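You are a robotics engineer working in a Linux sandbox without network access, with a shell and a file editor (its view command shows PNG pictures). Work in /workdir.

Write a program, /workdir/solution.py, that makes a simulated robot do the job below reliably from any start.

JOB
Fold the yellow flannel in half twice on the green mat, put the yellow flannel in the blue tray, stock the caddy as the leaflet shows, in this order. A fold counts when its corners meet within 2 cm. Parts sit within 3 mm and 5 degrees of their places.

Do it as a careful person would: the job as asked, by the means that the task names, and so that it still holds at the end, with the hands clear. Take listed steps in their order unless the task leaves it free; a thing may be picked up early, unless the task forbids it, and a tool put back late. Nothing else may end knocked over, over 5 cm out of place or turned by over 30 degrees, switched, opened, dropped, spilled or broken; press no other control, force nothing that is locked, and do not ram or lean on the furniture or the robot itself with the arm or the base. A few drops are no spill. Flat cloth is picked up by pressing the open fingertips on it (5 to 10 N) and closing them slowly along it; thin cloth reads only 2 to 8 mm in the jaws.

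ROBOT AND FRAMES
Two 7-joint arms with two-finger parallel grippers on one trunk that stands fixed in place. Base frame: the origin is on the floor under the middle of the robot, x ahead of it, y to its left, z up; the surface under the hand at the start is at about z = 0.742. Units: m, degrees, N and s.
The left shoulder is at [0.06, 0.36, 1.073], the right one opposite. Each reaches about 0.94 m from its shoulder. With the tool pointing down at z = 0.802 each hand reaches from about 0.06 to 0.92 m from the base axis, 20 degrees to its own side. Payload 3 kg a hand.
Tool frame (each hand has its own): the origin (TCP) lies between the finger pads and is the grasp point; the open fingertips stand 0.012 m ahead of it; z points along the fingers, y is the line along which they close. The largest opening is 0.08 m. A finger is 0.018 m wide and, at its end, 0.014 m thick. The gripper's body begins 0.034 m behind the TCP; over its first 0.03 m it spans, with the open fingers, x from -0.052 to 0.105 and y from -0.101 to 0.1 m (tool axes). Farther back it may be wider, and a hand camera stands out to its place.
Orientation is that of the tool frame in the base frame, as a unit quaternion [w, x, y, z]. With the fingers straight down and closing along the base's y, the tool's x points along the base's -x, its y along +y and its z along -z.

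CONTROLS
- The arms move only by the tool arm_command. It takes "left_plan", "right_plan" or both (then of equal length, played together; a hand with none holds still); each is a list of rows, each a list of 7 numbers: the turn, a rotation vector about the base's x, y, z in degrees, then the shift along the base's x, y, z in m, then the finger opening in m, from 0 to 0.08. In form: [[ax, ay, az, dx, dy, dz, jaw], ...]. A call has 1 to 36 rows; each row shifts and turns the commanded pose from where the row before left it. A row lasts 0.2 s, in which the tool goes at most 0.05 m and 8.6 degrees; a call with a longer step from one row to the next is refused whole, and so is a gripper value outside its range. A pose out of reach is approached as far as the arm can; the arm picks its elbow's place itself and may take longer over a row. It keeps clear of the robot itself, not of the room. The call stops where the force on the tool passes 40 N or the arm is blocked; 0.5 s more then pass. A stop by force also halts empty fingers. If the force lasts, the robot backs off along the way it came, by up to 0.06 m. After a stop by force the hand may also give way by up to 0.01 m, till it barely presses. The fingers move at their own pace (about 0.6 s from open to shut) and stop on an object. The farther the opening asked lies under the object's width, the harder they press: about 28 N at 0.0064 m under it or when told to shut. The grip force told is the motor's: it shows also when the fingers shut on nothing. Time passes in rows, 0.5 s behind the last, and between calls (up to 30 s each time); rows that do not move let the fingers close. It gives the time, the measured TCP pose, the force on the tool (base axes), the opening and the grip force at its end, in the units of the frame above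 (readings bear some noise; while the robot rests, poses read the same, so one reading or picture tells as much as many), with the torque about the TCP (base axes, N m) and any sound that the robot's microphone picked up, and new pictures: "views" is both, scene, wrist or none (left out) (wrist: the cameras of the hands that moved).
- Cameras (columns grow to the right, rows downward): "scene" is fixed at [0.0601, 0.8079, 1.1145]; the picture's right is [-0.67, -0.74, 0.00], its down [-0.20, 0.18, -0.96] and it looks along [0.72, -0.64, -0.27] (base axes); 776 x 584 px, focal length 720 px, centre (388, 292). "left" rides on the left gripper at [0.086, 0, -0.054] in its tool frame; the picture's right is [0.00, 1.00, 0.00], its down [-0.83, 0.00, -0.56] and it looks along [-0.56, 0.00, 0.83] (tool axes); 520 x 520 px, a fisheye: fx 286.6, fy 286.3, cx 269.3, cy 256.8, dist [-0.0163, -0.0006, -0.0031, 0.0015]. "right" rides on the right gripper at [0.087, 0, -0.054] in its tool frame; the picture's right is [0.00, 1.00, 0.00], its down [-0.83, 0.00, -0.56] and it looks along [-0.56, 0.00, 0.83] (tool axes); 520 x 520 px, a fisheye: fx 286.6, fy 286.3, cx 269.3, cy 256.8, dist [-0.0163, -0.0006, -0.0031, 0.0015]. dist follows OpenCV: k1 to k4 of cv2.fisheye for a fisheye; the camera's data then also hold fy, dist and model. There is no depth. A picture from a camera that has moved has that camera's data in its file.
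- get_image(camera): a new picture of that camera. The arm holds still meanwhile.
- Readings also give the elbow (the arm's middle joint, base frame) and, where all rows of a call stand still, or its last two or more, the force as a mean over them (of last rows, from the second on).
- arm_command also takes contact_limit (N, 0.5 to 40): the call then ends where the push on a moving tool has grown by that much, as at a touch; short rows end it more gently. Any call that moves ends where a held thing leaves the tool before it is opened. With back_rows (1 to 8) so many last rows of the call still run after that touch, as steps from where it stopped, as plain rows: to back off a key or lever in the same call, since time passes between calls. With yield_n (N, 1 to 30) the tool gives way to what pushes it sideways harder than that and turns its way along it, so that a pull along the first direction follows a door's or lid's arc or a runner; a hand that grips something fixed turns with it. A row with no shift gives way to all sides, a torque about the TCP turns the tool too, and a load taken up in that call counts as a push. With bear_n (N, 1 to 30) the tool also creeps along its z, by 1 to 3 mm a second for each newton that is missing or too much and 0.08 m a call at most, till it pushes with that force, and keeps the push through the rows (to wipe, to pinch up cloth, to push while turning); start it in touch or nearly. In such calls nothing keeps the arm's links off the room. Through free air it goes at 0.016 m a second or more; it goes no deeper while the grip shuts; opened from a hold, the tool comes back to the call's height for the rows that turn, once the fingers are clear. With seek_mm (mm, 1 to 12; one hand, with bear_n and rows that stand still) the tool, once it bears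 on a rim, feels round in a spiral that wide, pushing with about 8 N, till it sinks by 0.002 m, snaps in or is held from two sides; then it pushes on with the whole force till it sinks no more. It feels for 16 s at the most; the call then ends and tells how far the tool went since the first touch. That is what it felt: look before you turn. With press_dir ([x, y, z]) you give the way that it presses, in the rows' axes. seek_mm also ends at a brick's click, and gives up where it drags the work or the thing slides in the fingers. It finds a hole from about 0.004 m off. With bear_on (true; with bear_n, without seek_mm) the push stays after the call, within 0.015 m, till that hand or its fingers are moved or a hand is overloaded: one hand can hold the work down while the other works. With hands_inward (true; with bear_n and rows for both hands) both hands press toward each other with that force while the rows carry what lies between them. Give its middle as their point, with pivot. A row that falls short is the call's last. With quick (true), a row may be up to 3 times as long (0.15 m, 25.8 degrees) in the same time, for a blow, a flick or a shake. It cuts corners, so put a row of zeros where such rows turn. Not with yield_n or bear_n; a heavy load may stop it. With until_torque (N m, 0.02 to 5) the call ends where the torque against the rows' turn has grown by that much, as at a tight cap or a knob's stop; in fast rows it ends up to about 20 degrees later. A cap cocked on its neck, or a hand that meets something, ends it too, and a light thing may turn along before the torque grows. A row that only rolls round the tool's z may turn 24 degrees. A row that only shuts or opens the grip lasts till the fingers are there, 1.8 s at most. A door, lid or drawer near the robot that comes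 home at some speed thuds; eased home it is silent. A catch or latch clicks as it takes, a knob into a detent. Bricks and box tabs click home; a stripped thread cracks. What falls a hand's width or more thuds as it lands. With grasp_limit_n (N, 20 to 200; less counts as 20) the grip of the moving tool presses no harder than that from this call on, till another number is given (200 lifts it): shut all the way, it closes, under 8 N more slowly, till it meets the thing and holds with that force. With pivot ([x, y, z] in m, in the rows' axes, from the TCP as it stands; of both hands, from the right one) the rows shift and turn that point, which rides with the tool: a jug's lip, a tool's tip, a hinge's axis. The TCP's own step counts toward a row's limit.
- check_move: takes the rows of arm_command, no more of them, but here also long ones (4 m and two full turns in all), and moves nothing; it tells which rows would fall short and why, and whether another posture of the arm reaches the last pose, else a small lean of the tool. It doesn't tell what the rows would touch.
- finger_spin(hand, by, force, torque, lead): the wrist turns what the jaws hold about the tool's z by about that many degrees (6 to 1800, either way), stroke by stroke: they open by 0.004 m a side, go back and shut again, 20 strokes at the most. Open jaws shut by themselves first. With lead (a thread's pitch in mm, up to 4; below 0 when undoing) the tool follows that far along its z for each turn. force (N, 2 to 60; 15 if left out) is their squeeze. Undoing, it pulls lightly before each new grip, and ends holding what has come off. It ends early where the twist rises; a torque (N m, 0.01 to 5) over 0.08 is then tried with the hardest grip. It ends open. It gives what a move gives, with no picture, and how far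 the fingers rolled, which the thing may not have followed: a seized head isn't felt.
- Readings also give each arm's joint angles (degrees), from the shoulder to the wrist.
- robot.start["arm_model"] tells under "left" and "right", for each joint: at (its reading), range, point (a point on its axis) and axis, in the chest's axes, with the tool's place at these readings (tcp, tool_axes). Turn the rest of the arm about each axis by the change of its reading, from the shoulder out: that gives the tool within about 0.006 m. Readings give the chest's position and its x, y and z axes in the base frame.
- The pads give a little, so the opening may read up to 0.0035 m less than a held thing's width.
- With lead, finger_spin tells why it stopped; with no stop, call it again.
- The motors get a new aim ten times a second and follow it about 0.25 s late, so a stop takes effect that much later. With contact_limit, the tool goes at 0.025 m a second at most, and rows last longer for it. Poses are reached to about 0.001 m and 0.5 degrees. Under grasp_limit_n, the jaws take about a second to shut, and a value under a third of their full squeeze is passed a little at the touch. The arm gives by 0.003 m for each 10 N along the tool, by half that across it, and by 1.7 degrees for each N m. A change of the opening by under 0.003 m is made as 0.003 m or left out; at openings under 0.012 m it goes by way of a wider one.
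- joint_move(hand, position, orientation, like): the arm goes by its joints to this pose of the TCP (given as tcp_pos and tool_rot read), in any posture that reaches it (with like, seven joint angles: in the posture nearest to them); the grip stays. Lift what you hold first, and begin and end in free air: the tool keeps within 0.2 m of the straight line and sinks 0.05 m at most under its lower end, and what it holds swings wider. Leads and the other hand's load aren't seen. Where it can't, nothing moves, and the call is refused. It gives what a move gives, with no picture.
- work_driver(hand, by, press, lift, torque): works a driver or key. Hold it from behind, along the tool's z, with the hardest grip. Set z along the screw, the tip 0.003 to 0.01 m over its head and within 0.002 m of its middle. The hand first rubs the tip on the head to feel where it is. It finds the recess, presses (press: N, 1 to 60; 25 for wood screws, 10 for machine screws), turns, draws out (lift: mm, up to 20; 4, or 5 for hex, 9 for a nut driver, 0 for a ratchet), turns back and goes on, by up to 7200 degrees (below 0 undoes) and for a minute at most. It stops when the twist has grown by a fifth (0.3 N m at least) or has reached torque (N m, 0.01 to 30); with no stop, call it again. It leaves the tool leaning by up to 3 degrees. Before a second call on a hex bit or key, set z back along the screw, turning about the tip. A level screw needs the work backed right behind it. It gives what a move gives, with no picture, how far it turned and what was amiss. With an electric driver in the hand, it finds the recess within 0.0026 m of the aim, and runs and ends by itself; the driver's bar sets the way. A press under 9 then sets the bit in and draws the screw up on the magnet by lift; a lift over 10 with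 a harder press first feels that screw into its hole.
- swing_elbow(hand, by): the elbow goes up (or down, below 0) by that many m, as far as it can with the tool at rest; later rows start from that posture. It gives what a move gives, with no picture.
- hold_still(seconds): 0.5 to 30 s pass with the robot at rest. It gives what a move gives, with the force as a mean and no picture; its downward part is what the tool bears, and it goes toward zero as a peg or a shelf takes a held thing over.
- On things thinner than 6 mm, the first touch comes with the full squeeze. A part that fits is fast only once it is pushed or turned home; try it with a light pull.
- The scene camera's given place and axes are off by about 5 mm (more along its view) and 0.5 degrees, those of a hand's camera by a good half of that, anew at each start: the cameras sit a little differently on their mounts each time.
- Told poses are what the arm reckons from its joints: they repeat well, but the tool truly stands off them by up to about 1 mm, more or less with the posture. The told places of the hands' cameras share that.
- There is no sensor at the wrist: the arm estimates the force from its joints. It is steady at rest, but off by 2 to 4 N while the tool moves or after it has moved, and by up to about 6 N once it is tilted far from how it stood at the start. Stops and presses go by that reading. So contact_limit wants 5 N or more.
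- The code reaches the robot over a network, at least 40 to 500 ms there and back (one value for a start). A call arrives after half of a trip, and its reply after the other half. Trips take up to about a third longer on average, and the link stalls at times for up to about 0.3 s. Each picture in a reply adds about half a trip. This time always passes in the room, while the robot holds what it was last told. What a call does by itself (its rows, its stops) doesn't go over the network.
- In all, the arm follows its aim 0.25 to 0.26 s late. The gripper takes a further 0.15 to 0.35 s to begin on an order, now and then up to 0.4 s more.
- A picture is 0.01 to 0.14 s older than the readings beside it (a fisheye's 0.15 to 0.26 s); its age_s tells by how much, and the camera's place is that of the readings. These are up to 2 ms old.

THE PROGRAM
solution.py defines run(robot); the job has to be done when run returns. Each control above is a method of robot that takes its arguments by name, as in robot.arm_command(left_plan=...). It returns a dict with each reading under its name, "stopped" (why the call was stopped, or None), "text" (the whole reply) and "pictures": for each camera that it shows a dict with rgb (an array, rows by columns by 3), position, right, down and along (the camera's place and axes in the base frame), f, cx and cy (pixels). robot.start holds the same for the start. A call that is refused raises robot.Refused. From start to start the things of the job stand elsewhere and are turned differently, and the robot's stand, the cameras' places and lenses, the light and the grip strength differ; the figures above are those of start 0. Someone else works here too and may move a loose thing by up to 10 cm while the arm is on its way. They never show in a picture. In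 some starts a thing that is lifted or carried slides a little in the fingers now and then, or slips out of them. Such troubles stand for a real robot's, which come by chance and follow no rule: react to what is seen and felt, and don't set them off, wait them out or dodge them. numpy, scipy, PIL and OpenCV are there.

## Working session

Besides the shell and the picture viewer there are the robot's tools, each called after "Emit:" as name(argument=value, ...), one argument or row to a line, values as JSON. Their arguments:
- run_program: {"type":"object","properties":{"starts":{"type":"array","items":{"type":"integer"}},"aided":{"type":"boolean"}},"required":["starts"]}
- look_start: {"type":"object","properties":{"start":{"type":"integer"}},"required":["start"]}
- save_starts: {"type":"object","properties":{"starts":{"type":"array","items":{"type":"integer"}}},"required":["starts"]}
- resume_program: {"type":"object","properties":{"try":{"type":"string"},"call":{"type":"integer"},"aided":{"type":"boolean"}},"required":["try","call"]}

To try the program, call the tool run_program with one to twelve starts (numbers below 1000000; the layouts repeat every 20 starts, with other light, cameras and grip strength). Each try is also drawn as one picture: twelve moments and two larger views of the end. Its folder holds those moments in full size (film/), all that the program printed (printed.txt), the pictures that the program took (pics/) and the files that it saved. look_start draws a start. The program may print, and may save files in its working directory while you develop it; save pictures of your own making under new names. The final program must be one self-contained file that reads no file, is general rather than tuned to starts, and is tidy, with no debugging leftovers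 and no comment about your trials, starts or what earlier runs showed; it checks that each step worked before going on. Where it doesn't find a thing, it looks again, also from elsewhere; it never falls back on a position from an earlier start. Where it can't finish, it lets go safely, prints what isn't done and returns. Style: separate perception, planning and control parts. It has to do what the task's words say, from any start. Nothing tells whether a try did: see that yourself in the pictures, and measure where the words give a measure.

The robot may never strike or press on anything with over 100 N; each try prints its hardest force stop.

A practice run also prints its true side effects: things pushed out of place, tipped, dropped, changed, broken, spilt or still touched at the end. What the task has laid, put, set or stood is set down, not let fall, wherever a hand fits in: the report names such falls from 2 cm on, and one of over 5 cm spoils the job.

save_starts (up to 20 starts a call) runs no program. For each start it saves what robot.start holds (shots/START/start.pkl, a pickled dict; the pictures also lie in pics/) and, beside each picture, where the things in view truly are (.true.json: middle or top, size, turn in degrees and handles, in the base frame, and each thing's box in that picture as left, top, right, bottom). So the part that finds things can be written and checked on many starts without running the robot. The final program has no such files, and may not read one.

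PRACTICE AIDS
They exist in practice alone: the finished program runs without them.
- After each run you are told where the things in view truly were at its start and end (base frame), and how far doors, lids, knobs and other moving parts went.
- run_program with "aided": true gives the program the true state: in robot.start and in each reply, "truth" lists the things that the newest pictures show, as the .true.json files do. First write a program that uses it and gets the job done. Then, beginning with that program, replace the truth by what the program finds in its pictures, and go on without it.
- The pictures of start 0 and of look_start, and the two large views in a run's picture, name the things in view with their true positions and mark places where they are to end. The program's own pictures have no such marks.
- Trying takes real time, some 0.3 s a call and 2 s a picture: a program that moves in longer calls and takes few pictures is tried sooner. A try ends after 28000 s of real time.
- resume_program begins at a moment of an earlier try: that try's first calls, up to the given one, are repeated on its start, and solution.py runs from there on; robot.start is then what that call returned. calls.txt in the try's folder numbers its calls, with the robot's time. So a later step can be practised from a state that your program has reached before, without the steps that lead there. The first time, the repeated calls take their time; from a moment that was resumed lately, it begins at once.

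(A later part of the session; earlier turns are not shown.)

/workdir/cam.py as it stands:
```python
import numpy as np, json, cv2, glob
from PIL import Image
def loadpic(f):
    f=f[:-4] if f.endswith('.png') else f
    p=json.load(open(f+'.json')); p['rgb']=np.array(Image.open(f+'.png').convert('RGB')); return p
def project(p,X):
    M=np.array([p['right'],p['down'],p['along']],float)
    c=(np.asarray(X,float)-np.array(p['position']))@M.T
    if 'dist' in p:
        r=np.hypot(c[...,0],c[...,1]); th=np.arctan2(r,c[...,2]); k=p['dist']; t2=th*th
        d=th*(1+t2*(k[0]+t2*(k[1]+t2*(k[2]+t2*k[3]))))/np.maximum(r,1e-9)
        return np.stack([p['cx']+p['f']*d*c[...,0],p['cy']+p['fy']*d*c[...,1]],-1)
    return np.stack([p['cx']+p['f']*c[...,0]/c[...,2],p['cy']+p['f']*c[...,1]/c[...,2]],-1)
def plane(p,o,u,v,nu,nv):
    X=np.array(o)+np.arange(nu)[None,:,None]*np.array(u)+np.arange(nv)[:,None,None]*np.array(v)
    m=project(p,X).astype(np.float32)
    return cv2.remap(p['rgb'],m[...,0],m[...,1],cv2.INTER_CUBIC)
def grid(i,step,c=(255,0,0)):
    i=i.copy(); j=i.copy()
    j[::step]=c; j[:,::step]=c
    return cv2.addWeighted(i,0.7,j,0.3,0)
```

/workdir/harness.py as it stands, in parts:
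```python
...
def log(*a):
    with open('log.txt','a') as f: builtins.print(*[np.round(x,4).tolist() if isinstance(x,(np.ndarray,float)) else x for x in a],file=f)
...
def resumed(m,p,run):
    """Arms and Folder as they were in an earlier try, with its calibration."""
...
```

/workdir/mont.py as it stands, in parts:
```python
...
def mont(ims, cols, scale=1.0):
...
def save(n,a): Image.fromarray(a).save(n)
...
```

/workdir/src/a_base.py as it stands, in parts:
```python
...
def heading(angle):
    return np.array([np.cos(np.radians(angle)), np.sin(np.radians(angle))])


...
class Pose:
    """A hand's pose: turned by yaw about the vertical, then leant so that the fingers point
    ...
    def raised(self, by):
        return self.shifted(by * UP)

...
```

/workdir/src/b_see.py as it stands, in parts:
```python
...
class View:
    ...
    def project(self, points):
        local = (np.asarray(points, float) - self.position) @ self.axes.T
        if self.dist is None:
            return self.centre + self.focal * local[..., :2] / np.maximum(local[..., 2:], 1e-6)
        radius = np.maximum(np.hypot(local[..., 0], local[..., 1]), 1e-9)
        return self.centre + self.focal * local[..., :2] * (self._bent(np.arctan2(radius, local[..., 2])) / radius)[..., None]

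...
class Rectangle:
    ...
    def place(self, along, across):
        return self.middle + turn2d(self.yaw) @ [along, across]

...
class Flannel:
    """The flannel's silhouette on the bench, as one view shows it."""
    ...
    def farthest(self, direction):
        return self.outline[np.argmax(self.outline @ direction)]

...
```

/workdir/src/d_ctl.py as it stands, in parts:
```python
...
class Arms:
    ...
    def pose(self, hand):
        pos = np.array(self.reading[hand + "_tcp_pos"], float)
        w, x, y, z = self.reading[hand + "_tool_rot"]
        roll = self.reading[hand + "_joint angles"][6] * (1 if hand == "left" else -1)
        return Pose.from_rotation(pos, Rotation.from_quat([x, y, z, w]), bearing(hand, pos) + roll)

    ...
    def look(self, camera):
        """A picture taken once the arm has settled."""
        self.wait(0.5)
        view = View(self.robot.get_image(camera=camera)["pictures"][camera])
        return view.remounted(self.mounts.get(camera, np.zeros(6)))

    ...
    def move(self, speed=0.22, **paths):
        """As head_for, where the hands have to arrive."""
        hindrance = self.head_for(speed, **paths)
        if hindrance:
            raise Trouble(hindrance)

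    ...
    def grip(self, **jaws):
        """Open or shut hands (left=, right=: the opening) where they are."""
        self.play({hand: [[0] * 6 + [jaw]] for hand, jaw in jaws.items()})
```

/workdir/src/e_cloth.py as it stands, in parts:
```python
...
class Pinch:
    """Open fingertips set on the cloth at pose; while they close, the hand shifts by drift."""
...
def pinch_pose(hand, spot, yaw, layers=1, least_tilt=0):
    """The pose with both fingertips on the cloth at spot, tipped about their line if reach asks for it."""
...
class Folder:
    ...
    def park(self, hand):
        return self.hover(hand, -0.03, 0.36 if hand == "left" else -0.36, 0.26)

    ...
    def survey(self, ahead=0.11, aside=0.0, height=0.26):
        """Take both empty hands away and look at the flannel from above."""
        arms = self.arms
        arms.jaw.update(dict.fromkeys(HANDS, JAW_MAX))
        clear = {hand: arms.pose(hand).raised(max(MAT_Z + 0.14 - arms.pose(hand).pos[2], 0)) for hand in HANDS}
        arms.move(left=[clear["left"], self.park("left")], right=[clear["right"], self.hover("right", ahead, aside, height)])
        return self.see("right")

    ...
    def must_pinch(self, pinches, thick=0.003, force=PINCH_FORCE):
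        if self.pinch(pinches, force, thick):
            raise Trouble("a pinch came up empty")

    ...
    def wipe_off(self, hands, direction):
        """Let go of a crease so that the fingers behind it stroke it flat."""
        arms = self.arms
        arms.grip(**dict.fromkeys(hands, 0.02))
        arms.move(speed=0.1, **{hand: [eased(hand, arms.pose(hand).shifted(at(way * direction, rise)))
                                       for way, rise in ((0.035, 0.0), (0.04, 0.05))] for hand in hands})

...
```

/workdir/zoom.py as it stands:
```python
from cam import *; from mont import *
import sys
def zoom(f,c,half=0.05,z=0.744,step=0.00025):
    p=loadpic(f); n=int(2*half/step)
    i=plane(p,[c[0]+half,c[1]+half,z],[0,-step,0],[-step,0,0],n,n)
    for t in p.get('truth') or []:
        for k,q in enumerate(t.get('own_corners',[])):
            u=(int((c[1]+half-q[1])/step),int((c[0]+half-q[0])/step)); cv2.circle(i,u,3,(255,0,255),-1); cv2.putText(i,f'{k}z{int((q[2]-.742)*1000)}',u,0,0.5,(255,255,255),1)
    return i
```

```bash
cd /workdir; cat src/d_ctl.py src/e_cloth.py src/z_run.py
```

```text
# ======================================================================================
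# Control: moving the hands
# ======================================================================================

class Arms:
    """Straight moves of one or both hands, their grips and their cameras."""

    ROWS, MOST_TURN = 36, 8.0

    def __init__(self, robot):
        self.robot = robot
        self.reading = robot.start
        self.jaw = {hand: 0.0 if self.reading[hand + "_gripper_force"] > 8 else JAW_MAX for hand in HANDS}
        self.mounts = {hand: np.zeros(6) for hand in HANDS}

    def pose(self, hand):
        pos = np.array(self.reading[hand + "_tcp_pos"], float)
        w, x, y, z = self.reading[hand + "_tool_rot"]
        roll = self.reading[hand + "_joint angles"][6] * (1 if hand == "left" else -1)
        return Pose.from_rotation(pos, Rotation.from_quat([x, y, z, w]), bearing(hand, pos) + roll)

    def width(self, hand):
        return float(self.reading[hand + "_gripper_width"])

    def force(self, hand):
        return np.array(self.reading.get(hand + "_mean force", self.reading[hand + "_ft_force"]), float)

    def torque(self, hand):
        return np.array(self.reading[hand + "_torque"], float)

    def look(self, camera):
        """A picture taken once the arm has settled."""
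        self.wait(0.5)
        view = View(self.robot.get_image(camera=camera)["pictures"][camera])
        return view.remounted(self.mounts.get(camera, np.zeros(6)))

    def wait(self, seconds):
        self.reading = self.robot.hold_still(seconds=seconds)

    def play(self, rows, **options):
        """Send rows (hand -> list); returns why the call was stopped, or None."""
        plans = {hand + "_plan": [[float(v) for v in row] for row in plan] for hand, plan in rows.items()}
        self.reading = self.robot.arm_command(**plans, **options)
        self.jaw.update({hand: float(plan[-1][6]) for hand, plan in rows.items()})
        return self.reading["stopped"]

    def row(self, hand, start, goal):
        return [*(goal.rotation * start.rotation.inv()).as_rotvec(degrees=True), *(goal.pos - start.pos), self.jaw[hand]]

    def rows_along(self, paths, speed):
        """Rows that take the hands through their waypoints in step, at this speed in m/s."""
        now = {hand: self.pose(hand) for hand in paths}
        rows = {hand: [] for hand in paths}
        for goals in zip(*paths.values()):
            legs = {hand: (now[hand], goal) for hand, goal in zip(paths, goals)}
            count = max(max(np.linalg.norm(b.pos - a.pos) / (0.2 * speed),
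                            np.hypot(b.yaw - a.yaw, 1.2 * np.linalg.norm(b.lean - a.lean)) / self.MOST_TURN)
                        for a, b in legs.values())
            count = max(1, int(np.ceil(count)))
            for hand, (a, b) in legs.items():
                poses = [a.blend(b, k / count) for k in range(count + 1)]
                rows[hand] += [self.row(hand, p, q) for p, q in zip(poses, poses[1:])]
                now[hand] = b
        return rows

    def head_for(self, speed=0.22, **paths):
        """Move hands (left=, right=: a pose or a list of as many); returns why they did not arrive, or None."""
        paths = {hand: path if isinstance(path, list) else [path] for hand, path in paths.items()}
        rows = self.rows_along(paths, speed)
        for first in range(0, len(next(iter(rows.values()))), self.ROWS):
            stopped = self.play({hand: plan[first:first + self.ROWS] for hand, plan in rows.items()})
            if stopped:
                return stopped
        for hand, path in paths.items():
            if np.linalg.norm(self.pose(hand).pos - path[-1].pos) > 0.012:
                return f"the {hand} hand fell short of {np.round(path[-1].pos, 3)}"
        return None

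    def move(self, speed=0.22, **paths):
        """As head_for, where the hands have to arrive."""
        hindrance = self.head_for(speed, **paths)
        if hindrance:
            raise Trouble(hindrance)

    def possible(self, **paths):
        """Whether the arms can follow these paths (as for move) without falling short."""
        plans = {}
        for hand, path in paths.items():
            poses = [self.pose(hand)] + (path if isinstance(path, list) else [path])
            steps = [a.blend(b, share) for a, b in zip(poses, poses[1:]) for share in (0, 0.5)] + poses[-1:]
            plans[hand + "_plan"] = [[float(v) for v in self.row(hand, p, q)] for p, q in zip(steps, steps[1:])]
        verdict = self.robot.check_move(**plans)["text"]
        note("check", verdict[:150])
        return "fall short" not in verdict

    def first_possible(self, choices):
        """The first of some sets of paths (hand -> path) that the arms can follow."""
        for paths in choices:
            if self.possible(**paths):
                return paths
        raise Trouble("the arms find no way")

    def grip(self, **jaws):
        """Open or shut hands (left=, right=: the opening) where they are."""
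        self.play({hand: [[0] * 6 + [jaw]] for hand, jaw in jaws.items()})


# ======================================================================================
# Planning: grips on the flannel
# ======================================================================================

PINCH_JAW, PINCH_FORCE = 0.039, 9.0
CLOTH_WIDTH = 0.0008        # shut jaws that read more than this hold cloth
EDGE_INSET, SIDE_INSET = 0.011, 0.02    # where the outer fingertip stands from a corner's two edges
DOWN = [0.0, 0.0, -1.0]


@dataclass(frozen=True, eq=False)
class Pinch:
    """Open fingertips set on the cloth at pose; while they close, the hand shifts by drift."""
    pose: Pose
    jaw: float = PINCH_JAW
    drift: np.ndarray = field(default_factory=lambda: np.zeros(2))


def pinch_pose(hand, spot, yaw, layers=1, least_tilt=0):
    """The pose with both fingertips on the cloth at spot, tipped about their line if reach asks for it."""
    way = heading(yaw) * (1 if least_tilt or abs(wrap(yaw - bearing(hand, spot))) < 90 else -1)
    for tilt in range(least_tilt, 29, 2):
        sin, cos = np.sin(np.radians(tilt)), np.cos(np.radians(tilt))
        ahead = TIP_AHEAD * sin - (FINGER_HALF_WIDTH - 0.003) * cos * min(tilt / 6, 1)
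        height = TIP_AHEAD * cos + (FINGER_HALF_WIDTH - 0.003) * sin
        pose = Pose(at(spot - ahead * way, MAT_Z + 0.002 * layers + height), yaw, tilt * way)
        if stretch(hand, pose) < EASY_STRETCH + 0.004:
            break
    return pose if stretch(hand, pose) < FULL_STRETCH else None


INWARD_YAW = {"left": -90.0, "right": 90.0}     # fingers closing along x, cameras on the outside
GRIP, LAY = 'px', 'oblique'


def edge_pinch(hand, tip, along, inward, jaw=PINCH_JAW):
    """The pinch at a corner that raises a ridge along one of its edges."""
    yaw = INWARD_YAW[hand] + wrap(angle_of(along) - INWARD_YAW[hand])
    pose = pinch_pose(hand, tip + SIDE_INSET * along + (EDGE_INSET + jaw / 2) * inward, yaw)
    return None if pose is None else Pinch(pose, jaw)


def scoop(hand, edge, yaw, inward, layers, jaw=PINCH_JAW, least_tilt=0):
    """The pinch that takes all layers at an edge: the outer finger stands beside them and pushes them up."""
    inward = left_of(heading(yaw)) * np.sign(left_of(heading(yaw)) @ inward)
    pose = pinch_pose(hand, edge + (jaw / 2 - 0.004) * inward, yaw, 1, least_tilt)
    if pose is None:
        raise Trouble(f"the flannel's edge is out of the {hand} hand's reach")
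    return Pinch(replace(pose, lean=pose.lean + layers * inward), jaw, jaw / 2 * inward)


def nearest_pinch(hand, flannel, target, yaws, jaw=PINCH_JAW, margin=0.008):
    """The pinch nearest to target that has both fingertips on the cloth; earlier yaws are preferred."""
    offsets = 0.002 * np.moveaxis(np.mgrid[-35:36, -35:36], 0, -1).reshape(-1, 2)
    spots, best = target + offsets, None
    for rank, yaw in enumerate(yaws):
        span = (jaw / 2 + 0.004) * left_of(heading(yaw))
        room = np.min([flannel.inside_by(spots + share * span) for share in (-1, 0, 1)], axis=0)
        cost = np.linalg.norm(offsets, axis=1) + 10 * np.maximum(margin - room, 0) + 0.001 * rank
        index = np.argmin(cost)
        pose = pinch_pose(hand, spots[index], yaw)
        if pose is not None and (best is None or cost[index] < best[0]):
            best = cost[index], pose
    if best is None:
        raise Trouble(f"the flannel is out of the {hand} hand's reach")
    return Pinch(best[1], jaw)


def corner_pinch(hand, flannel, direction, yaws, jaw=PINCH_JAW):
    """A pinch at the corner that stands out in this direction, and whether that corner lies clean."""
    corner = flannel.outer_corner(direction)
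    if corner is not None:
        along, inward = (corner.ahead, corner.back) if hand == "left" else (corner.back, corner.ahead)
        pinch = edge_pinch(hand, corner.tip, along, inward, jaw)
        if pinch is not None and abs(pinch.pose.yaw - INWARD_YAW[hand]) < 70:
            return pinch, True
    return nearest_pinch(hand, flannel, flannel.farthest(unit(direction)), yaws, jaw), False


def yaws_about(yaw, spread=45):
    return [yaw + turn for turn in sorted(range(-spread, spread + 1, 15), key=abs)]


def crease_pinches(flannel, sheet):
    """Pinches at both ends of the open sheet's middle line."""
    pinches = {}
    for hand, way in (("left", 1), ("right", -1)):
        outward, start = way * heading(sheet.yaw + 90), sheet.middle
        spot = start + (flannel.reach(start, outward) - 0.013) * outward
        pose = pinch_pose(hand, spot, INWARD_YAW[hand] + sheet.yaw)
        if pose is None:
            raise Trouble(f"the flannel's middle is out of the {hand} hand's reach")
        pinches[hand] = Pinch(pose)
    return pinches


def abreast(centre, line, span, yaws, own=None):
    """Poses for both hands, span apart along a level line from left to right, leaning alike as far as reach asks."""
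    places = {hand: centre + at(way * span / 2 * line, 0) for hand, way in (("left", -1), ("right", 1))}
    own = own or dict.fromkeys(HANDS, np.zeros(2))
    tight = max(HANDS, key=lambda hand: stretch(hand, Pose(places[hand], yaws[hand], own[hand])))
    for tilt in range(0, 41, 2):
        poses = {hand: Pose(places[hand], yaws[hand], own[hand] + tilt * heading(bearing(tight, places[tight]))) for hand in HANDS}
        if all(stretch(hand, pose) < EASY_STRETCH + 0.004 for hand, pose in poses.items()):
            break
    return poses


# ======================================================================================
# Control: the flannel
# ======================================================================================

class Folder:
    """Opens the flannel out, folds it and lays it in the tray.

    Cloth that is let down on the mat tucks its corners under. So whatever is laid first hangs
    before the bench and is then drawn over the bench's edge. Places are given as ahead of
    the mat's near edge, aside of the lane along which the flannel is laid, and height.
    """

    def __init__(self, arms, mat):
        self.arms, self.mat = arms, mat
        self.near = mat.middle[0] - mat.size[0] / 2
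        self.lane = mat.middle[1] - 0.035

    def spot(self, ahead, aside, height):
        return np.array([self.near + ahead, self.lane + aside, MAT_Z + height])

    def hover(self, hand, ahead, aside, height, yaw=0.0):
        return reaching(hand, self.spot(ahead, aside, height), yaw)

    def park(self, hand):
        return self.hover(hand, -0.03, 0.36 if hand == "left" else -0.36, 0.26)

    def see(self, hand):
        return Flannel(self.arms.look(hand), self.mat.middle)

    def survey(self, ahead=0.11, aside=0.0, height=0.26):
        """Take both empty hands away and look at the flannel from above."""
        arms = self.arms
        arms.jaw.update(dict.fromkeys(HANDS, JAW_MAX))
        clear = {hand: arms.pose(hand).raised(max(MAT_Z + 0.14 - arms.pose(hand).pos[2], 0)) for hand in HANDS}
        arms.move(left=[clear["left"], self.park("left")], right=[clear["right"], self.hover("right", ahead, aside, height)])
        return self.see("right")

    def holds(self, hand):
        return self.arms.jaw[hand] == 0 and self.arms.width(hand) > CLOTH_WIDTH

    def pinch(self, pinches, force=PINCH_FORCE, thick=0.003):
        """Press the open fingertips on the cloth, close them slowly, ease off; returns the hands that failed."""
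        arms = self.arms
        arms.jaw.update({hand: p.jaw for hand, p in pinches.items()})
        arms.move(**{hand: [p.pose.raised(0.07), p.pose.raised(thick + 0.01), p.pose.raised(thick)]
                     for hand, p in pinches.items()})
        self.press(pinches, force, 6)
        self.level(pinches, force)
        for _ in range(3):
            rows = {}
            for hand, p in pinches.items():
                gap = max(arms.width(hand), 0.0)
                wiggle = 0.0012 * heading(p.pose.yaw) * (not p.drift.any())
                rows[hand] = [[0, 0, 0, *(p.drift * gap / p.jaw / 8 + (-1) ** k * wiggle), 0, width]
                              for k, width in enumerate([*np.linspace(gap, min(gap, 0.011), 7)[1:], 0, 0])]
            if not arms.play(rows, bear_n=force, press_dir=DOWN):
                break
            arms.jaw.update({hand: max(arms.width(hand), 0.0) for hand in pinches})
            self.press(pinches, force, 4)
        arms.play({hand: [[0, 0, 0, 0, 0, 0.001, 0]] * 4 + [[0, 0, 0, 0, 0, 0.003, 0]] * 3 for hand in pinches})
        return [hand for hand in pinches if not self.holds(hand)]

    def press(self, hands, force, rows):
        self.arms.play({hand: [[0] * 6 + [self.arms.jaw[hand]]] * rows for hand in hands}, bear_n=force, press_dir=DOWN)

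    def level(self, pinches, force):
        """Roll the pressing hands until both fingertips bear a share of the load."""
        for _ in range(3):
            turns = {}
            for hand, p in pinches.items():
                axis = at(heading(p.pose.yaw), 0)
                share = self.arms.torque(hand) @ axis / (force * (p.jaw / 2 + 0.007))
                turns[hand] = 1.2 * np.sign(share) * axis * (abs(share) > 0.7)
                note("share", hand, share)
            if not any(turn.any() for turn in turns.values()):
                return
            self.arms.play({hand: [[*turn / 2, 0, 0, 0, pinches[hand].jaw]] * 2 + [[0] * 6 + [pinches[hand].jaw]] * 3
                            for hand, turn in turns.items()}, bear_n=force, press_dir=DOWN)

    def must_pinch(self, pinches, thick=0.003, force=PINCH_FORCE):
        if self.pinch(pinches, force, thick):
            raise Trouble("a pinch came up empty")

    def let_go(self, *hands, rise=0.06):
        self.arms.grip(**dict.fromkeys(hands, 0.05))
        self.arms.move(speed=0.15, **{hand: self.arms.pose(hand).raised(rise) for hand in hands})

    def take(self, hand, lookout, choose, thick=0.003):
        """Look from lookout and make the pinch that choose(flannel, jaw) plans; tries again after a miss."""
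        for attempt in range(4):
            self.arms.jaw[hand] = JAW_MAX
            self.arms.move(**{hand: lookout})
            if not self.pinch({hand: choose(self.see(hand), PINCH_JAW + 0.006 * attempt)}, thick=thick):
                return
            self.let_go(hand)
        raise Trouble(f"the {hand} hand gets no hold of the flannel")

    def span(self):
        return float(np.linalg.norm(self.arms.pose("left").pos - self.arms.pose("right").pos))

    def carry(self, stations, span, aside=0.0, yaws=INWARD_YAW, speed=0.15):
        """Move both hands, span apart, through (ahead, height) stations."""
        self.arms.move(speed=speed, **{hand: [self.hover(hand, ahead, aside + way * span / 2, height, yaws[hand])
                                              for ahead, height in stations]
                                       for hand, way in (("left", 1), ("right", -1))})

    def hang_and_lay(self, span, aside=0.0, yaws=INWARD_YAW):
        """Let the flannel hang from both hands and draw it out flat on the mat."""
        self.carry([(0.05, 0.2), (-0.05, 0.3)], span, aside, yaws, 0.2)
        self.carry([(-0.05, 0.21), (0.1, 0.19), (0.225, 0.115), (0.255, 0.055)], span, aside, yaws)

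    def lay_from_heap(self):
        """Find two neighbouring corners of a heap, as the lowest points of the hanging cloth, and lay it out by them."""
        arms = self.arms
        self.take("right", self.hover("right", 0.11, 0, 0.26), thick=0.01, choose=lambda flannel, jaw: nearest_pinch(
            "right", flannel, flannel.farthest(unit([-0.3, -1])), yaws_about(15), jaw))
        yaw = bearing("right", self.spot(0.13, 0, 0))
        shift = max(0.0, -0.075 - self.lane)
        arms.move(right=[arms.pose("right").raised(0.1), self.hover("right", 0.13, min(0.11 + shift, 0.17), 0.47, yaw)])
        arms.move(speed=0.17, right=[self.hover("right", 0.13, aside + shift, height, yaw)
                                     for aside, height in ((-0.07, 0.29), (-0.25, 0.13), (-0.30, 0.12))])
        self.take("left", self.hover("left", 0.17, 0.05 + shift, 0.22), thick=0.005, choose=lambda flannel, jaw: nearest_pinch(
            "left", flannel, flannel.farthest([0, 1]), yaws_about(-30, 30), jaw))
        span = self.span()
        note("diagonal", span)
        self.hang_and_lay(span, 0.15 - span / 2, dict(left=-85.0, right=0.0))
        self.let_go("right")
        self.take("right", self.hover("right", 0.07, -0.07, 0.22),
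                  lambda flannel, jaw: corner_pinch("right", flannel, [-1, -0.1], yaws_about(45, 30), jaw)[0])
        note("side", self.span())
        self.hang_and_lay(np.clip(self.span() - 0.015, 0.2, 0.26))
        self.let_go(*HANDS)

    def lay_again(self, flannel):
        """Take the two near corners of a roughly open flannel and lay it out anew by them."""
        plans = {hand: corner_pinch(hand, flannel, [-1, way], yaws_about(INWARD_YAW[hand], 30))
                 for hand, way in (("left", 0.8), ("right", -0.8))}
        pinches = {hand: pinch for hand, (pinch, _) in plans.items()}
        if pinches["left"].pose.pos[1] - pinches["right"].pose.pos[1] < 0.14:
            raise Trouble("the flannel shows no two near corners")
        self.must_pinch(pinches)
        clean = all(clean for _, clean in plans.values())
        note("pair", clean, self.span())
        self.hang_and_lay(FLANNEL_SIDE - 2 * SIDE_INSET - 0.01 if clean else min(self.span() + 0.02, 0.25))
        self.let_go(*HANDS)

    def open_out(self):
        """Lay the flannel out until it lies open; returns it with its square."""
        passes = 0
        for _ in range(7):
            flannel = self.survey()
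            sheet = flannel.spread_sheet()
            note("open", flannel.area / FLANNEL_SIDE ** 2)
            if sheet is not None:
                return flannel, sheet
            try:
                if flannel.area > 0.48 * FLANNEL_SIDE ** 2 and passes < 3:
                    passes += 1
                    self.lay_again(flannel)
                else:
                    passes = 0
                    self.lay_from_heap()
            except Trouble as trouble:
                note("trouble", trouble)
                self.put_down()
        raise Trouble("the flannel does not come open")

    def put_down(self):
        """Bring whatever the hands still hold back over the mat and let go of it."""
        arms = self.arms
        holding = [hand for hand in HANDS if self.holds(hand)]
        for hand in HANDS:
            if hand not in holding:
                arms.grip(**{hand: 0.05})
                pose = arms.pose(hand)
                arms.head_for(**{hand: [pose.raised(max(MAT_Z + 0.14 - pose.pos[2], 0)), self.park(hand)]})
        if holding:
            shift = self.spot(0.2, 0.0, 0.0) - np.mean([arms.pose(hand).pos for hand in holding], axis=0)
            paths = {}
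            for hand in holding:
                pose = arms.pose(hand)
                place = pose.pos[:2] + shift[:2]
                paths[hand] = [reaching(hand, at(place, MAT_Z + height), pose.yaw) for height in (0.2, 0.06)]
            arms.head_for(speed=0.15, **paths)
            self.let_go(*holding)

    def fold_first(self, flannel, sheet):
        """Lift the sheet by its middle line, so that both halves hang together, and lay them down."""
        self.must_pinch(crease_pinches(flannel, sheet))
        span = self.span() - 0.002
        self.carry([(0.14, 0.1), (0.05, 0.19), (-0.04, 0.19), (-0.04, 0.115)], span)
        self.carry([(0.07, 0.09), (0.155, 0.03), (0.17, 0.02)], span, speed=0.12)
        self.wipe_off(HANDS, np.array([1.0, 0.0]))

    def wipe_off(self, hands, direction):
        """Let go of a crease so that the fingers behind it stroke it flat."""
        arms = self.arms
        arms.grip(**dict.fromkeys(hands, 0.02))
        arms.move(speed=0.1, **{hand: [eased(hand, arms.pose(hand).shifted(at(way * direction, rise)))
                                       for way, rise in ((0.035, 0.0), (0.04, 0.05))] for hand in hands})

    def bare_lower_layer(self, edge, yaw):
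        """Push the upper layer back from a place on the strip's open edge."""
        arms, inward = self.arms, heading(yaw)
        pose = pinch_pose("left", edge + 0.012 * inward, yaw, 2)
        arms.jaw["left"] = PINCH_JAW
        arms.move(left=[pose.raised(0.07), pose.raised(0.015), pose.raised(0.004)])
        self.press(["left"], 5, 6)
        arms.play({"left": [[0, 0, 0, *(0.004 * inward), 0, PINCH_JAW]] * 5}, bear_n=5, press_dir=DOWN)
        arms.move(speed=0.1, left=arms.pose("left").raised(0.04))
        arms.look("left")

    def fold_second(self, flannel):
        """Lift the strip by its middle line, so that both halves hang together, and lay them down."""
        arms = self.arms
        strip = flannel.box()
        note("strip", strip.middle, strip.size, strip.yaw)
        ahead = heading(strip.yaw)
        edge = strip.middle - flannel.reach(strip.middle, -ahead) * ahead
        crease = strip.middle + (flannel.reach(strip.middle, ahead) - 0.009) * ahead
        far = pinch_pose("right", crease, strip.yaw + 180, 2)
        arms.move(right=Pose(at(crease - [0.06, 0.24], MAT_Z + 0.17), 180), left=Pose(at(edge + [0, 0.2], MAT_Z + 0.17)))
        self.bare_lower_layer(edge, strip.yaw)
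        self.must_pinch({"left": Pinch(pinch_pose("left", edge + 0.006 * ahead, strip.yaw))}, 0.004)
        arms.move(speed=0.1, left=replace(arms.pose("left").raised(0.005), lean=25 * ahead))
        arms.look("left")
        self.must_pinch({"right": Pinch(far)}, 0.004)
        now = {hand: arms.pose(hand) for hand in HANDS}
        between = (now["right"].pos - now["left"].pos)[:2]
        span, centre = np.linalg.norm(between) + 0.002, (now["right"].pos + now["left"].pos) / 2
        lane = max(self.mat.middle[1] - 0.115, SHOULDER["left"][1] - np.sqrt(0.85 ** 2 - (self.near + 0.11) ** 2) - span / 2)
        note("span", span, lane)

        def turning(inward):
            steps = []
            for share, height, turn in ((0, 0.06, 8), (0.15, 0.125, 30), (0.5, 0.19, 62), (1, 0.19, 90)):
                line = heading(-turn)
                place = centre[:2] + share * ([self.near - 0.04, lane] - centre[:2])
                own = {hand: lean * min(1, (90 - turn) / 60) * line for hand, lean in zip(HANDS, inward)}
                steps.append(abreast(at(place, MAT_Z + height), line, span, dict(left=-turn, right=180 - turn), own))
            return {hand: [step[hand] for step in steps] for hand in HANDS}

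        paths = arms.first_possible(turning(inward) for inward in ((25, -6), (28, 0), (22, -12), (30, -10), (18, -16)))
        arms.move(speed=0.1, **{hand: path[:1] for hand, path in paths.items()})
        arms.look("left")
        arms.move(speed=0.16, **{hand: path[1:] for hand, path in paths.items()})
        arms.look("scene")
        self.carry([(-0.04, 0.115), (0.07, 0.09), (0.155, 0.03), (0.17, 0.02)], span, lane - self.lane, speed=0.12)
        arms.look("left")
        self.wipe_off(HANDS, np.array([1.0, 0.0]))
        return lane - self.lane

    def lay_in_tray(self, flannel, tray):
        """Squeeze the folded flannel's closed corner, where all layers join, and draw it over the rim into the tray."""
        arms = self.arms
        square = flannel.box()
        diagonal = heading(square.yaw - 45)
        tip = flannel.farthest(diagonal)
        note("square", square.middle, square.size, square.yaw, tip)
        grip = tip - 0.021 * diagonal
        self.must_pinch({"right": Pinch(pinch_pose("right", grip, square.yaw - 45, 0), 0.07)}, 0.004, 5)
        arms.look("right")
        end = tray.place(0.066, -0.058)
        way = unit(end - grip)
        yaw = angle_of(way)

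        def station(place, height, share):
            return reaching("right", at(place, MAT_Z + height), square.yaw - 45 + share * (yaw - square.yaw + 45))

        rim = grip + way * (tray.local(grip)[1] - TRAY_SIDE / 2) / abs(way[1])
        arms.move(speed=0.1, right=[station(grip + 0.005 * way, 0.04, 0), station(rim, HIGH, 0.3), station(end - 0.1 * way, HIGH, 0.6)])
        arms.look("right")
        arms.move(speed=0.1, right=[station(end - 0.03 * way, 0.055, 0.6), station(end, 0.025, 0.6)])
        arms.look("right")
        arms.grip(right=0.03)
        arms.move(speed=0.1, right=arms.pose("right").raised(0.06))


HIGH = 0.065


def locate_mat(arms):
    """Find the mat and, by looking at it from several sides, how the hands' cameras sit."""
    arms.move(left=Pose(np.array([0.48, 0.36, 1.03])), right=Pose(np.array([0.62, -0.08, 1.06])))
    views = {"right": [arms.look("right")], "left": []}
    mat = find_mat(views["right"][0])
    x, y = mat.middle
    for hand, place, yaw in (("right", (x - 0.05, y - 0.06, 0.92), 80), ("right", (x - 0.14, y - 0.12, 0.86), 0),
                             ("left", (0.62, y + 0.08, 1.05), 0), ("left", (x - 0.05, y + 0.10, 0.92), -90),
                             ("left", (x - 0.14, y + 0.12, 0.88), 0)):
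        aside = {"right": Pose(np.array([0.55, y - 0.32, 0.98]))} if hand == "left" else {}
        arms.move(**{hand: reaching(hand, place, yaw)}, **aside)
        views[hand].append(arms.look(hand))
    arms.mounts, mat = calibrate(views, mat)
    return mat, find_tray(views["right"][0])


def run(robot):
    arms = Arms(robot)
    mat, tray = locate_mat(arms)
    note("mat", mat.middle, mat.yaw, tray.middle, tray.size)
    folder = Folder(arms, mat)
    folder.fold_first(*folder.open_out())
    note("STAGE first")
    aside = folder.fold_second(folder.survey(0.1, 0, 0.2))
    note("STAGE second")
    flannel = folder.survey(0.08, aside, 0.16)
    arms.move(right=Pose(at(tray.middle + [0.02, 0], MAT_Z + 0.2)))
    tray = find_tray(arms.look("right"))
    note("tray", tray.middle, tray.size, tray.yaw)
    folder.lay_in_tray(flannel, tray)
    note("STAGE tray")
    arms.jaw["right"] = JAW_MAX
    arms.move(right=Pose(at(tray.middle, MAT_Z + 0.16)))
    Flannel(arms.look("right"), tray.middle)
```

Emit:
resume_program(
  try="051_start16",
  call=104,
  aided=true,
)

```text
start 16: the program ran to its end; ended at 242 s after 27 calls; force stops 2, the hardest at 40 N; side effects: none; picture: runs/052_start16/film.png
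truly, at the start (base frame, m): yellow flannel middle [0.71, -0.179, 0.763], its own corners [[0.667, -0.08, 0.743], [0.755, -0.17, 0.743], [0.656, -0.277, 0.743], [0.766, -0.172, 0.773]], 20% lying open; green mat top [0.758, -0.12, 0.742], turned -90.0 degrees; tray top [0.728, -0.46, 0.744], turned -90.0 degrees; polishing caddy middle [0.844, 0.282, 0.756], turned -105.0 degrees; polish bottle middle [0.718, 0.316, 0.783], turned -35.0 degrees; large felt bob middle [0.679, 0.244, 0.771], turned -51.0 degrees; small felt bob middle [0.682, 0.125, 0.773], turned 137.0 degrees; compound bar middle [0.593, 0.26, 0.767], turned -9.0 degrees; compound bar middle [0.585, 0.2, 0.767], turned 28.0 degrees; compound bar middle [0.796, 0.129, 0.767], turned -141.0 degrees; blue tray middle [0.728, -0.46, 0.755], turned -90.0 degrees
truly, at the end (base frame, m): yellow flannel middle [0.751, -0.437, 0.754], its own corners [[0.691, -0.354, 0.75], [0.685, -0.358, 0.752], [0.682, -0.354, 0.751], [0.681, -0.366, 0.747]], 20% lying open; green mat top [0.758, -0.12, 0.742], turned -90.0 degrees; tray top [0.728, -0.46, 0.744], turned -90.0 degrees; polishing caddy middle [0.844, 0.282, 0.756], turned -105.0 degrees; polish bottle middle [0.718, 0.316, 0.783], turned -35.0 degrees; large felt bob middle [0.679, 0.244, 0.771], turned -51.0 degrees; small felt bob middle [0.682, 0.125, 0.773], turned 137.0 degrees; compound bar middle [0.593, 0.26, 0.767], turned -9.0 degrees; compound bar middle [0.585, 0.2, 0.767], turned 28.0 degrees; compound bar middle [0.796, 0.129, 0.767], turned -141.0 degrees; blue tray middle [0.728, -0.46, 0.755], turned -90.0 degrees
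```

```bash
cd /workdir; ./lg.sh 052 210 | grep -vE 'wait|^share'; python3 zv.py 052 4 380; cat zv.py lg.sh
```

```text
[1] move>head_for t=203.9   l:[0.7217,-0.1606,0.7704] F[-1.3,0.3,-0.6] w0.0026 g9.3 r:[0.7223,-0.3074,0.7709] F[0.5,2.1,-1.4] w0.0034 g4.0
[2] wipe_off>grip t=205.2   l:[0.7225,-0.1606,0.7713] F[-1.3,0.5,-0.6] w0.0198 g0.0 r:[0.7225,-0.3074,0.7712] F[0.3,2.3,-0.9] w0.0203 g0.0
[3] wipe_off>move>head_for t=207.1   l:[0.7623,-0.1608,0.8212] F[-1.7,1.3,1.6] w0.0198 g0.0 r:[0.7629,-0.3074,0.8211] F[-1.0,0.2,-0.4] w0.0203 g0.2
STAGE second
[4] survey>move>head_for t=210.9   l:[0.5219,0.2051,1.0008] F[0.2,1.2,0.4] w0.0798 g0.0 r:[0.6333,-0.2345,0.9014] F[-0.6,0.2,-1.2] w0.0798 g0.0
[6] survey>see>look t= 'right'  [[0.586,-0.168,0.743],[0.588,-0.159,0.747],[0.584,-0.153,0.743],[0.583,-0.165,0.744]] 0.27
square [0.6633,-0.2381] [0.1716,0.1727] -0.333 [0.7375,-0.3157]
[7] pinch>move>head_for t=215.0   r:[0.7229,-0.3008,0.7583] F[0.4,1.7,0.8] w0.0699 g0.1
[8] must_pinch>pinch>press t=216.8 {'bear_n': 5}  r:[0.7231,-0.3007,0.755] F[-0.6,1.7,4.1] w0.0697 g0.0
[9] lay_in_tray>must_pinch>pinch t=217.7 {'bear_n': 5} STOP stopped in row 2 (right hand): the force on the tool passed its limit at 40 N (the reading r:[0.7226,-0.3013,0.75
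[10] must_pinch>pinch>press t=219.6 {'bear_n': 5}  r:[0.7236,-0.3008,0.7551] F[0.5,0.6,6.3] w0.0637 g0.0
[11] lay_in_tray>must_pinch>pinch t=220.7 {'bear_n': 5} STOP stopped in row 3 (right hand): the force on the tool passed its limit at 40 N (the reading r:[0.7235,-0.3,0.7549
[12] must_pinch>pinch>press t=222.2 {'bear_n': 5}  r:[0.724,-0.3003,0.7549] F[-0.9,2.3,5.4] w0.0606 g0.0
[13] lay_in_tray>must_pinch>pinch t=225.0 {'bear_n': 5}  r:[0.7245,-0.3015,0.755] F[0.5,0.4,5.0] w0.0042 g33.7
[14] lay_in_tray>must_pinch>pinch t=227.0   r:[0.7231,-0.3008,0.765] F[-0.5,-0.6,0.1] w0.0042 g33.7
[16] lay_in_tray>look t= 'right'  [[0.587,-0.17,0.743],[0.589,-0.164,0.747],[0.585,-0.159,0.745],[0.584,-0.171,0.745]] 0.23
[17] lay_in_tray>move>head_for t=230.6   r:[0.7633,-0.4233,0.8071] F[1.9,2.2,1.1] w0.0042 g33.9
[19] lay_in_tray>look t= 'right'  [[0.678,-0.264,0.743],[0.68,-0.263,0.746],[0.678,-0.258,0.743],[0.673,-0.269,0.744]] 0.17
[20] lay_in_tray>move>head_for t=234.0   r:[0.7937,-0.5175,0.7665] F[-0.4,0.5,1.7] w0.0042 g33.9
[22] lay_in_tray>look t= 'right'  [[0.691,-0.354,0.751],[0.686,-0.358,0.753],[0.683,-0.354,0.753],[0.681,-0.366,0.748]] 0.19
[23] lay_in_tray>grip t=236.6   r:[0.7937,-0.5175,0.7665] F[-0.3,0.7,1.4] w0.0302 g0.1
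[24] lay_in_tray>move>head_for t=238.0   r:[0.7937,-0.5174,0.8264] F[-0.7,0.6,-1.2] w0.0302 g0.1
STAGE tray
[25] move>head_for t=240.2   r:[0.7276,-0.4602,0.901] F[-0.4,-0.4,-0.2] w0.0798 g0.0
[27] look t= 'right'  [[0.691,-0.354,0.75],[0.685,-0.358,0.752],[0.682,-0.354,0.751],[0.681,-0.366,0.747]] 0.2
from zoom import *
import glob,sys
d=glob.glob(f'runs/{sys.argv[1]}*')[0]+'/'; S=int(sys.argv[3])
ims=[]
for f in sorted(glob.glob(d+'c[0-9]*.png')):
    n=f.split('/')[-1][1:4]; i=np.array(Image.open(f)); p=loadpic(f)
    t=[t for t in p['truth'] if t['name']=='yellow flannel']
    if glob.glob(d+f'top{n}.png') and t: i=zoom(f,t[0]['centre'],0.125,0.746,0.25/S)
    elif 'scene' in f and t:
        u,v=project(p,np.array(t[0]['centre'])).ravel().astype(int); u=np.clip(u,80,690); i=cv2.resize(i[v-90:v+70,u-80:u+80],(S,S),interpolation=cv2.INTER_CUBIC)
    else: i=cv2.resize(i[130:460,100:430],(S,S))
    i=i.copy(); cv2.putText(i,n,(5,22),0,0.8,(255,0,255),2); ims.append(i)
save('v/a.png',mont(ims,int(sys.argv[2]),1))
#!/bin/bash
cut -c1-${2:-250} /workdir/runs/$1*/log.txt | sed -E "s/, 'press_dir.*\]\}/}/; s/ r=[0-9]+//; s/\{'camera': (.*)\}/\1/; s/, /,/g"
```

View /workdir/runs/052_start16/film.png

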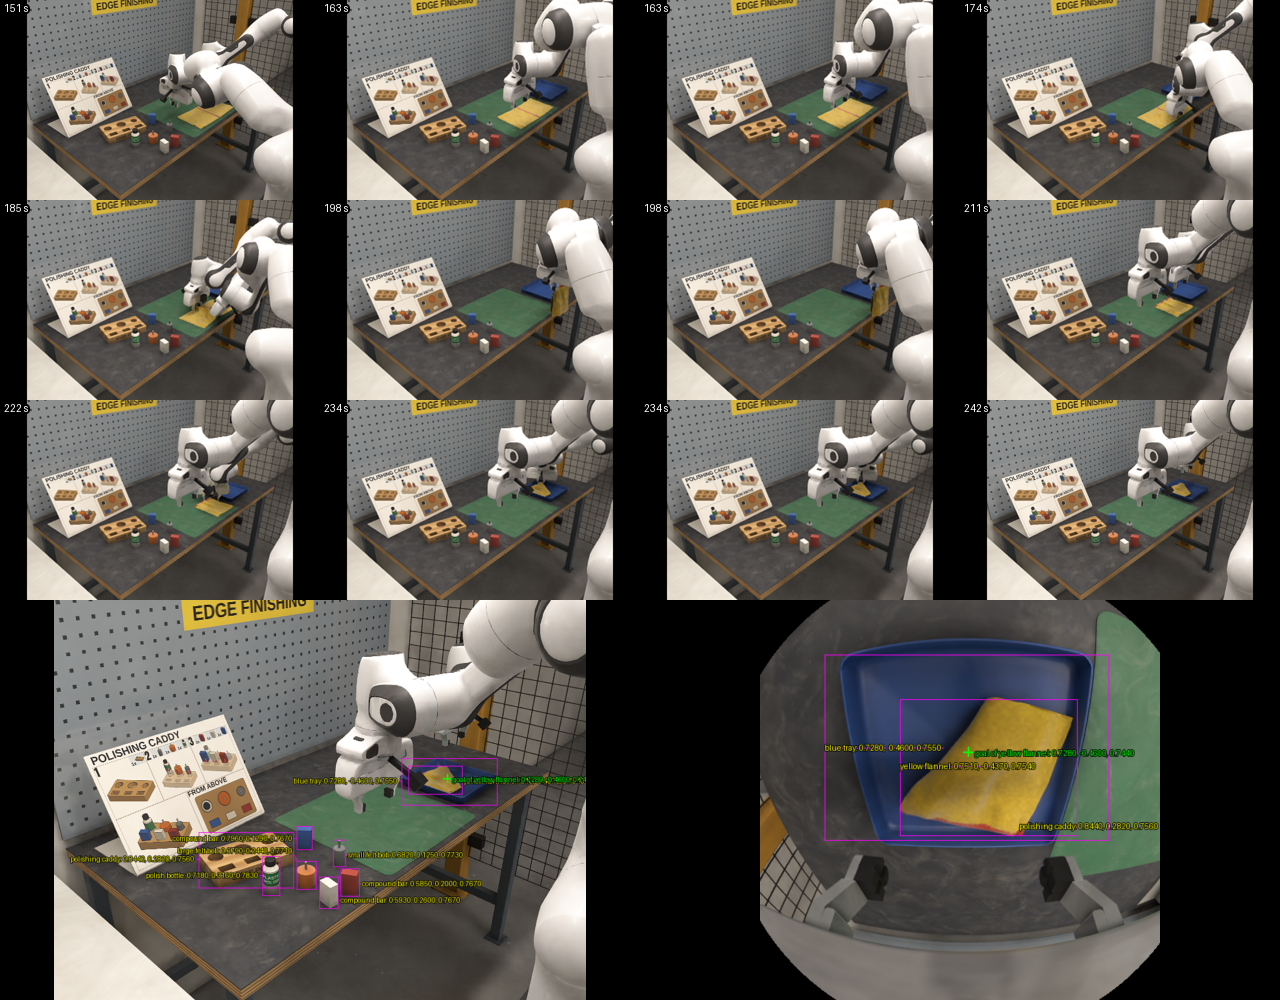

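View /workdir/v/a.png

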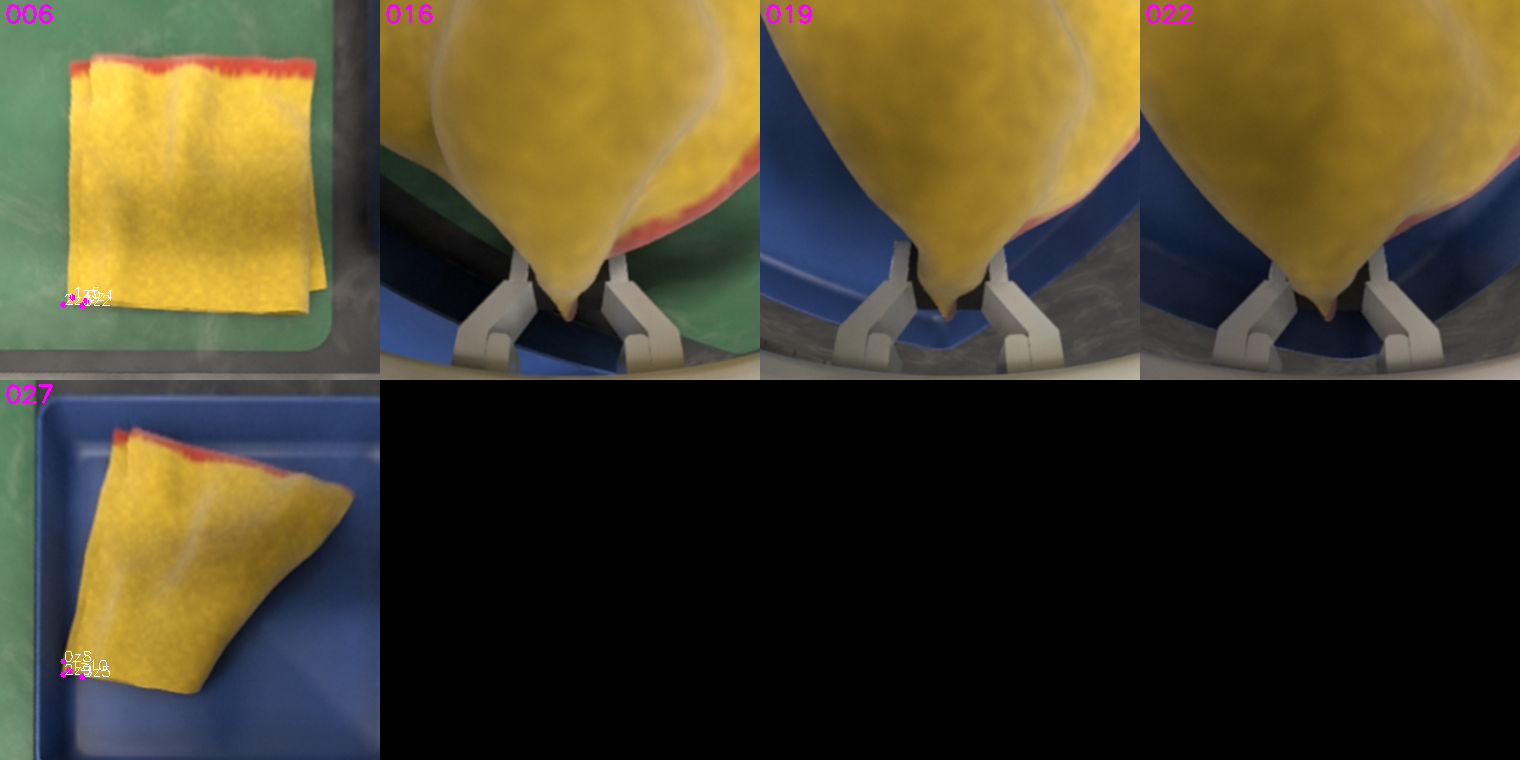

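```bash
cd /workdir; sed -i 's/(0.155, 0.03), (0.17, 0.02)\], span, lane - self.lane/(0.155, 0.035), (0.17, 0.029)], span, lane - self.lane/' src/e_cloth.py
cat > solution.py <<'E'
import sys; sys.path.insert(0,'/workdir')
import harness, numpy as np, os, re
from harness import log
def f(m,p):
    A,F=harness.resumed(m,p,'049_start16')
    A.jaw.update(left=0,right=0)
    A.move(speed=0.1,**{h:A.pose(h).raised(0.009) for h in m.HANDS})
    F.wipe_off(m.HANDS,np.array([1.0,0])); log('STAGE second')
    fl=F.survey(0.08,-0.08,0.16)
    tray=m.Rectangle(np.array([0.728,-0.46]),np.array([0.225,0.225]),0)
    d=m.heading(-45); tip=fl.farthest(d)
    # flat grip: fingers close along the diagonal, outer finger on the tip
    F.must_pinch({'right':m.Pinch(m.pinch_pose('right',tip-(0.008+0.0195)*d,45,3))},0.004)
    A.look('right')
    P=A.pose('right'); K=fl.farthest(-d)
    A.move(speed=0.12,right=[P.raised(0.05),m.Pose(m.at(tip-0.06*d,0.742+0.16),45),m.Pose(m.at(tip-0.1*d,0.742+0.26),45)])
    A.move(left=m.Pose(np.array([0.62,0.0,0.95]),-90,np.array([0,-25.])))
    A.look('right'); A.look('left'); A.look('scene')
    # flipped: turn the hand by 180 and lay along the diagonal
    A.move(left=F.park('left'))
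    s=tray.place(-0.085,0.085); e=tray.place(0.062,-0.062)
    A.move(speed=0.15,right=[m.Pose(m.at(s,0.742+0.26),-135)] if False else [m.Pose(m.at(s,0.742+0.26),45)])
    A.move(speed=0.1,right=[m.Pose(m.at(s+0.02*d,0.742+0.19),45),m.Pose(m.at(s+0.1*d,0.742+0.125),45)])
    A.look('right')
    A.move(speed=0.1,right=[m.Pose(m.at(s+0.17*d,0.742+0.06),45),m.Pose(m.at(e,0.742+0.03),45)])
    A.look('right')
    A.grip(right=0.025); A.move(speed=0.1,right=A.pose('right').raised(0.06))
    A.jaw['right']=0.08; A.move(right=m.Pose(m.at(tray.middle,0.9))); m.Flannel(A.look('right'),tray.middle)
def run(robot): harness.run(robot,f)
E
cat > zv.py <<'E'
from zoom import *
import glob,sys
d=glob.glob(f'runs/{sys.argv[1]}*')[0]+'/'; S=int(sys.argv[3])
ims=[]
for f in sorted(glob.glob(d+'c[0-9]*.png')):
    n=f.split('/')[-1][1:4]; i=np.array(Image.open(f)); p=loadpic(f)
    t=[t for t in p['truth'] if t['name']=='yellow flannel']
    if glob.glob(d+f'top{n}.png') and t: i=zoom(f,t[0]['centre'],0.135,0.746,0.27/S)
    elif 'scene' in f and t:
        u,v=project(p,np.array(t[0]['centre'])).ravel().astype(int); u=np.clip(u,80,690); i=cv2.resize(i[v-90:v+70,u-80:u+80],(S,S),interpolation=cv2.INTER_CUBIC)
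    else: i=cv2.resize(i,(S,S),interpolation=cv2.INTER_AREA)
    i=i.copy(); cv2.putText(i,n,(5,22),0,0.8,(255,0,255),2); ims.append(i)
save('v/a.png',mont(ims,int(sys.argv[2]),1))
E
```

```text
(no output)
```

Emit:
resume_program(
  try="051_start16",
  call=104,
  aided=true,
)

```text
start 16: the program ran to its end; ended at 255 s after 35 calls; force stops 0; side effects: none; picture: runs/053_start16/film.png
truly, at the start (base frame, m): yellow flannel middle [0.71, -0.179, 0.763], its own corners [[0.667, -0.08, 0.743], [0.755, -0.17, 0.743], [0.656, -0.277, 0.743], [0.766, -0.172, 0.773]], 20% lying open; green mat top [0.758, -0.12, 0.742], turned -90.0 degrees; tray top [0.728, -0.46, 0.744], turned -90.0 degrees; polishing caddy middle [0.844, 0.282, 0.756], turned -105.0 degrees; polish bottle middle [0.718, 0.316, 0.783], turned -35.0 degrees; large felt bob middle [0.679, 0.244, 0.771], turned -51.0 degrees; small felt bob middle [0.682, 0.125, 0.773], turned 137.0 degrees; compound bar middle [0.593, 0.26, 0.767], turned -9.0 degrees; compound bar middle [0.585, 0.2, 0.767], turned 28.0 degrees; compound bar middle [0.796, 0.129, 0.767], turned -141.0 degrees; blue tray middle [0.728, -0.46, 0.755], turned -90.0 degrees
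truly, at the end (base frame, m): yellow flannel middle [0.73, -0.466, 0.759], its own corners [[0.667, -0.451, 0.745], [0.658, -0.412, 0.748], [0.605, -0.465, 0.768], [0.661, -0.482, 0.745]], 24% lying open; green mat top [0.758, -0.12, 0.742], turned -90.0 degrees; tray top [0.728, -0.46, 0.744], turned -90.0 degrees; polishing caddy middle [0.844, 0.282, 0.756], turned -105.0 degrees; polish bottle middle [0.718, 0.316, 0.783], turned -35.0 degrees; large felt bob middle [0.679, 0.244, 0.771], turned -51.0 degrees; small felt bob middle [0.682, 0.125, 0.773], turned 137.0 degrees; compound bar middle [0.593, 0.26, 0.767], turned -9.0 degrees; compound bar middle [0.585, 0.2, 0.767], turned 28.0 degrees; compound bar middle [0.796, 0.129, 0.767], turned -141.0 degrees; blue tray middle [0.728, -0.46, 0.755], turned -90.0 degrees
```

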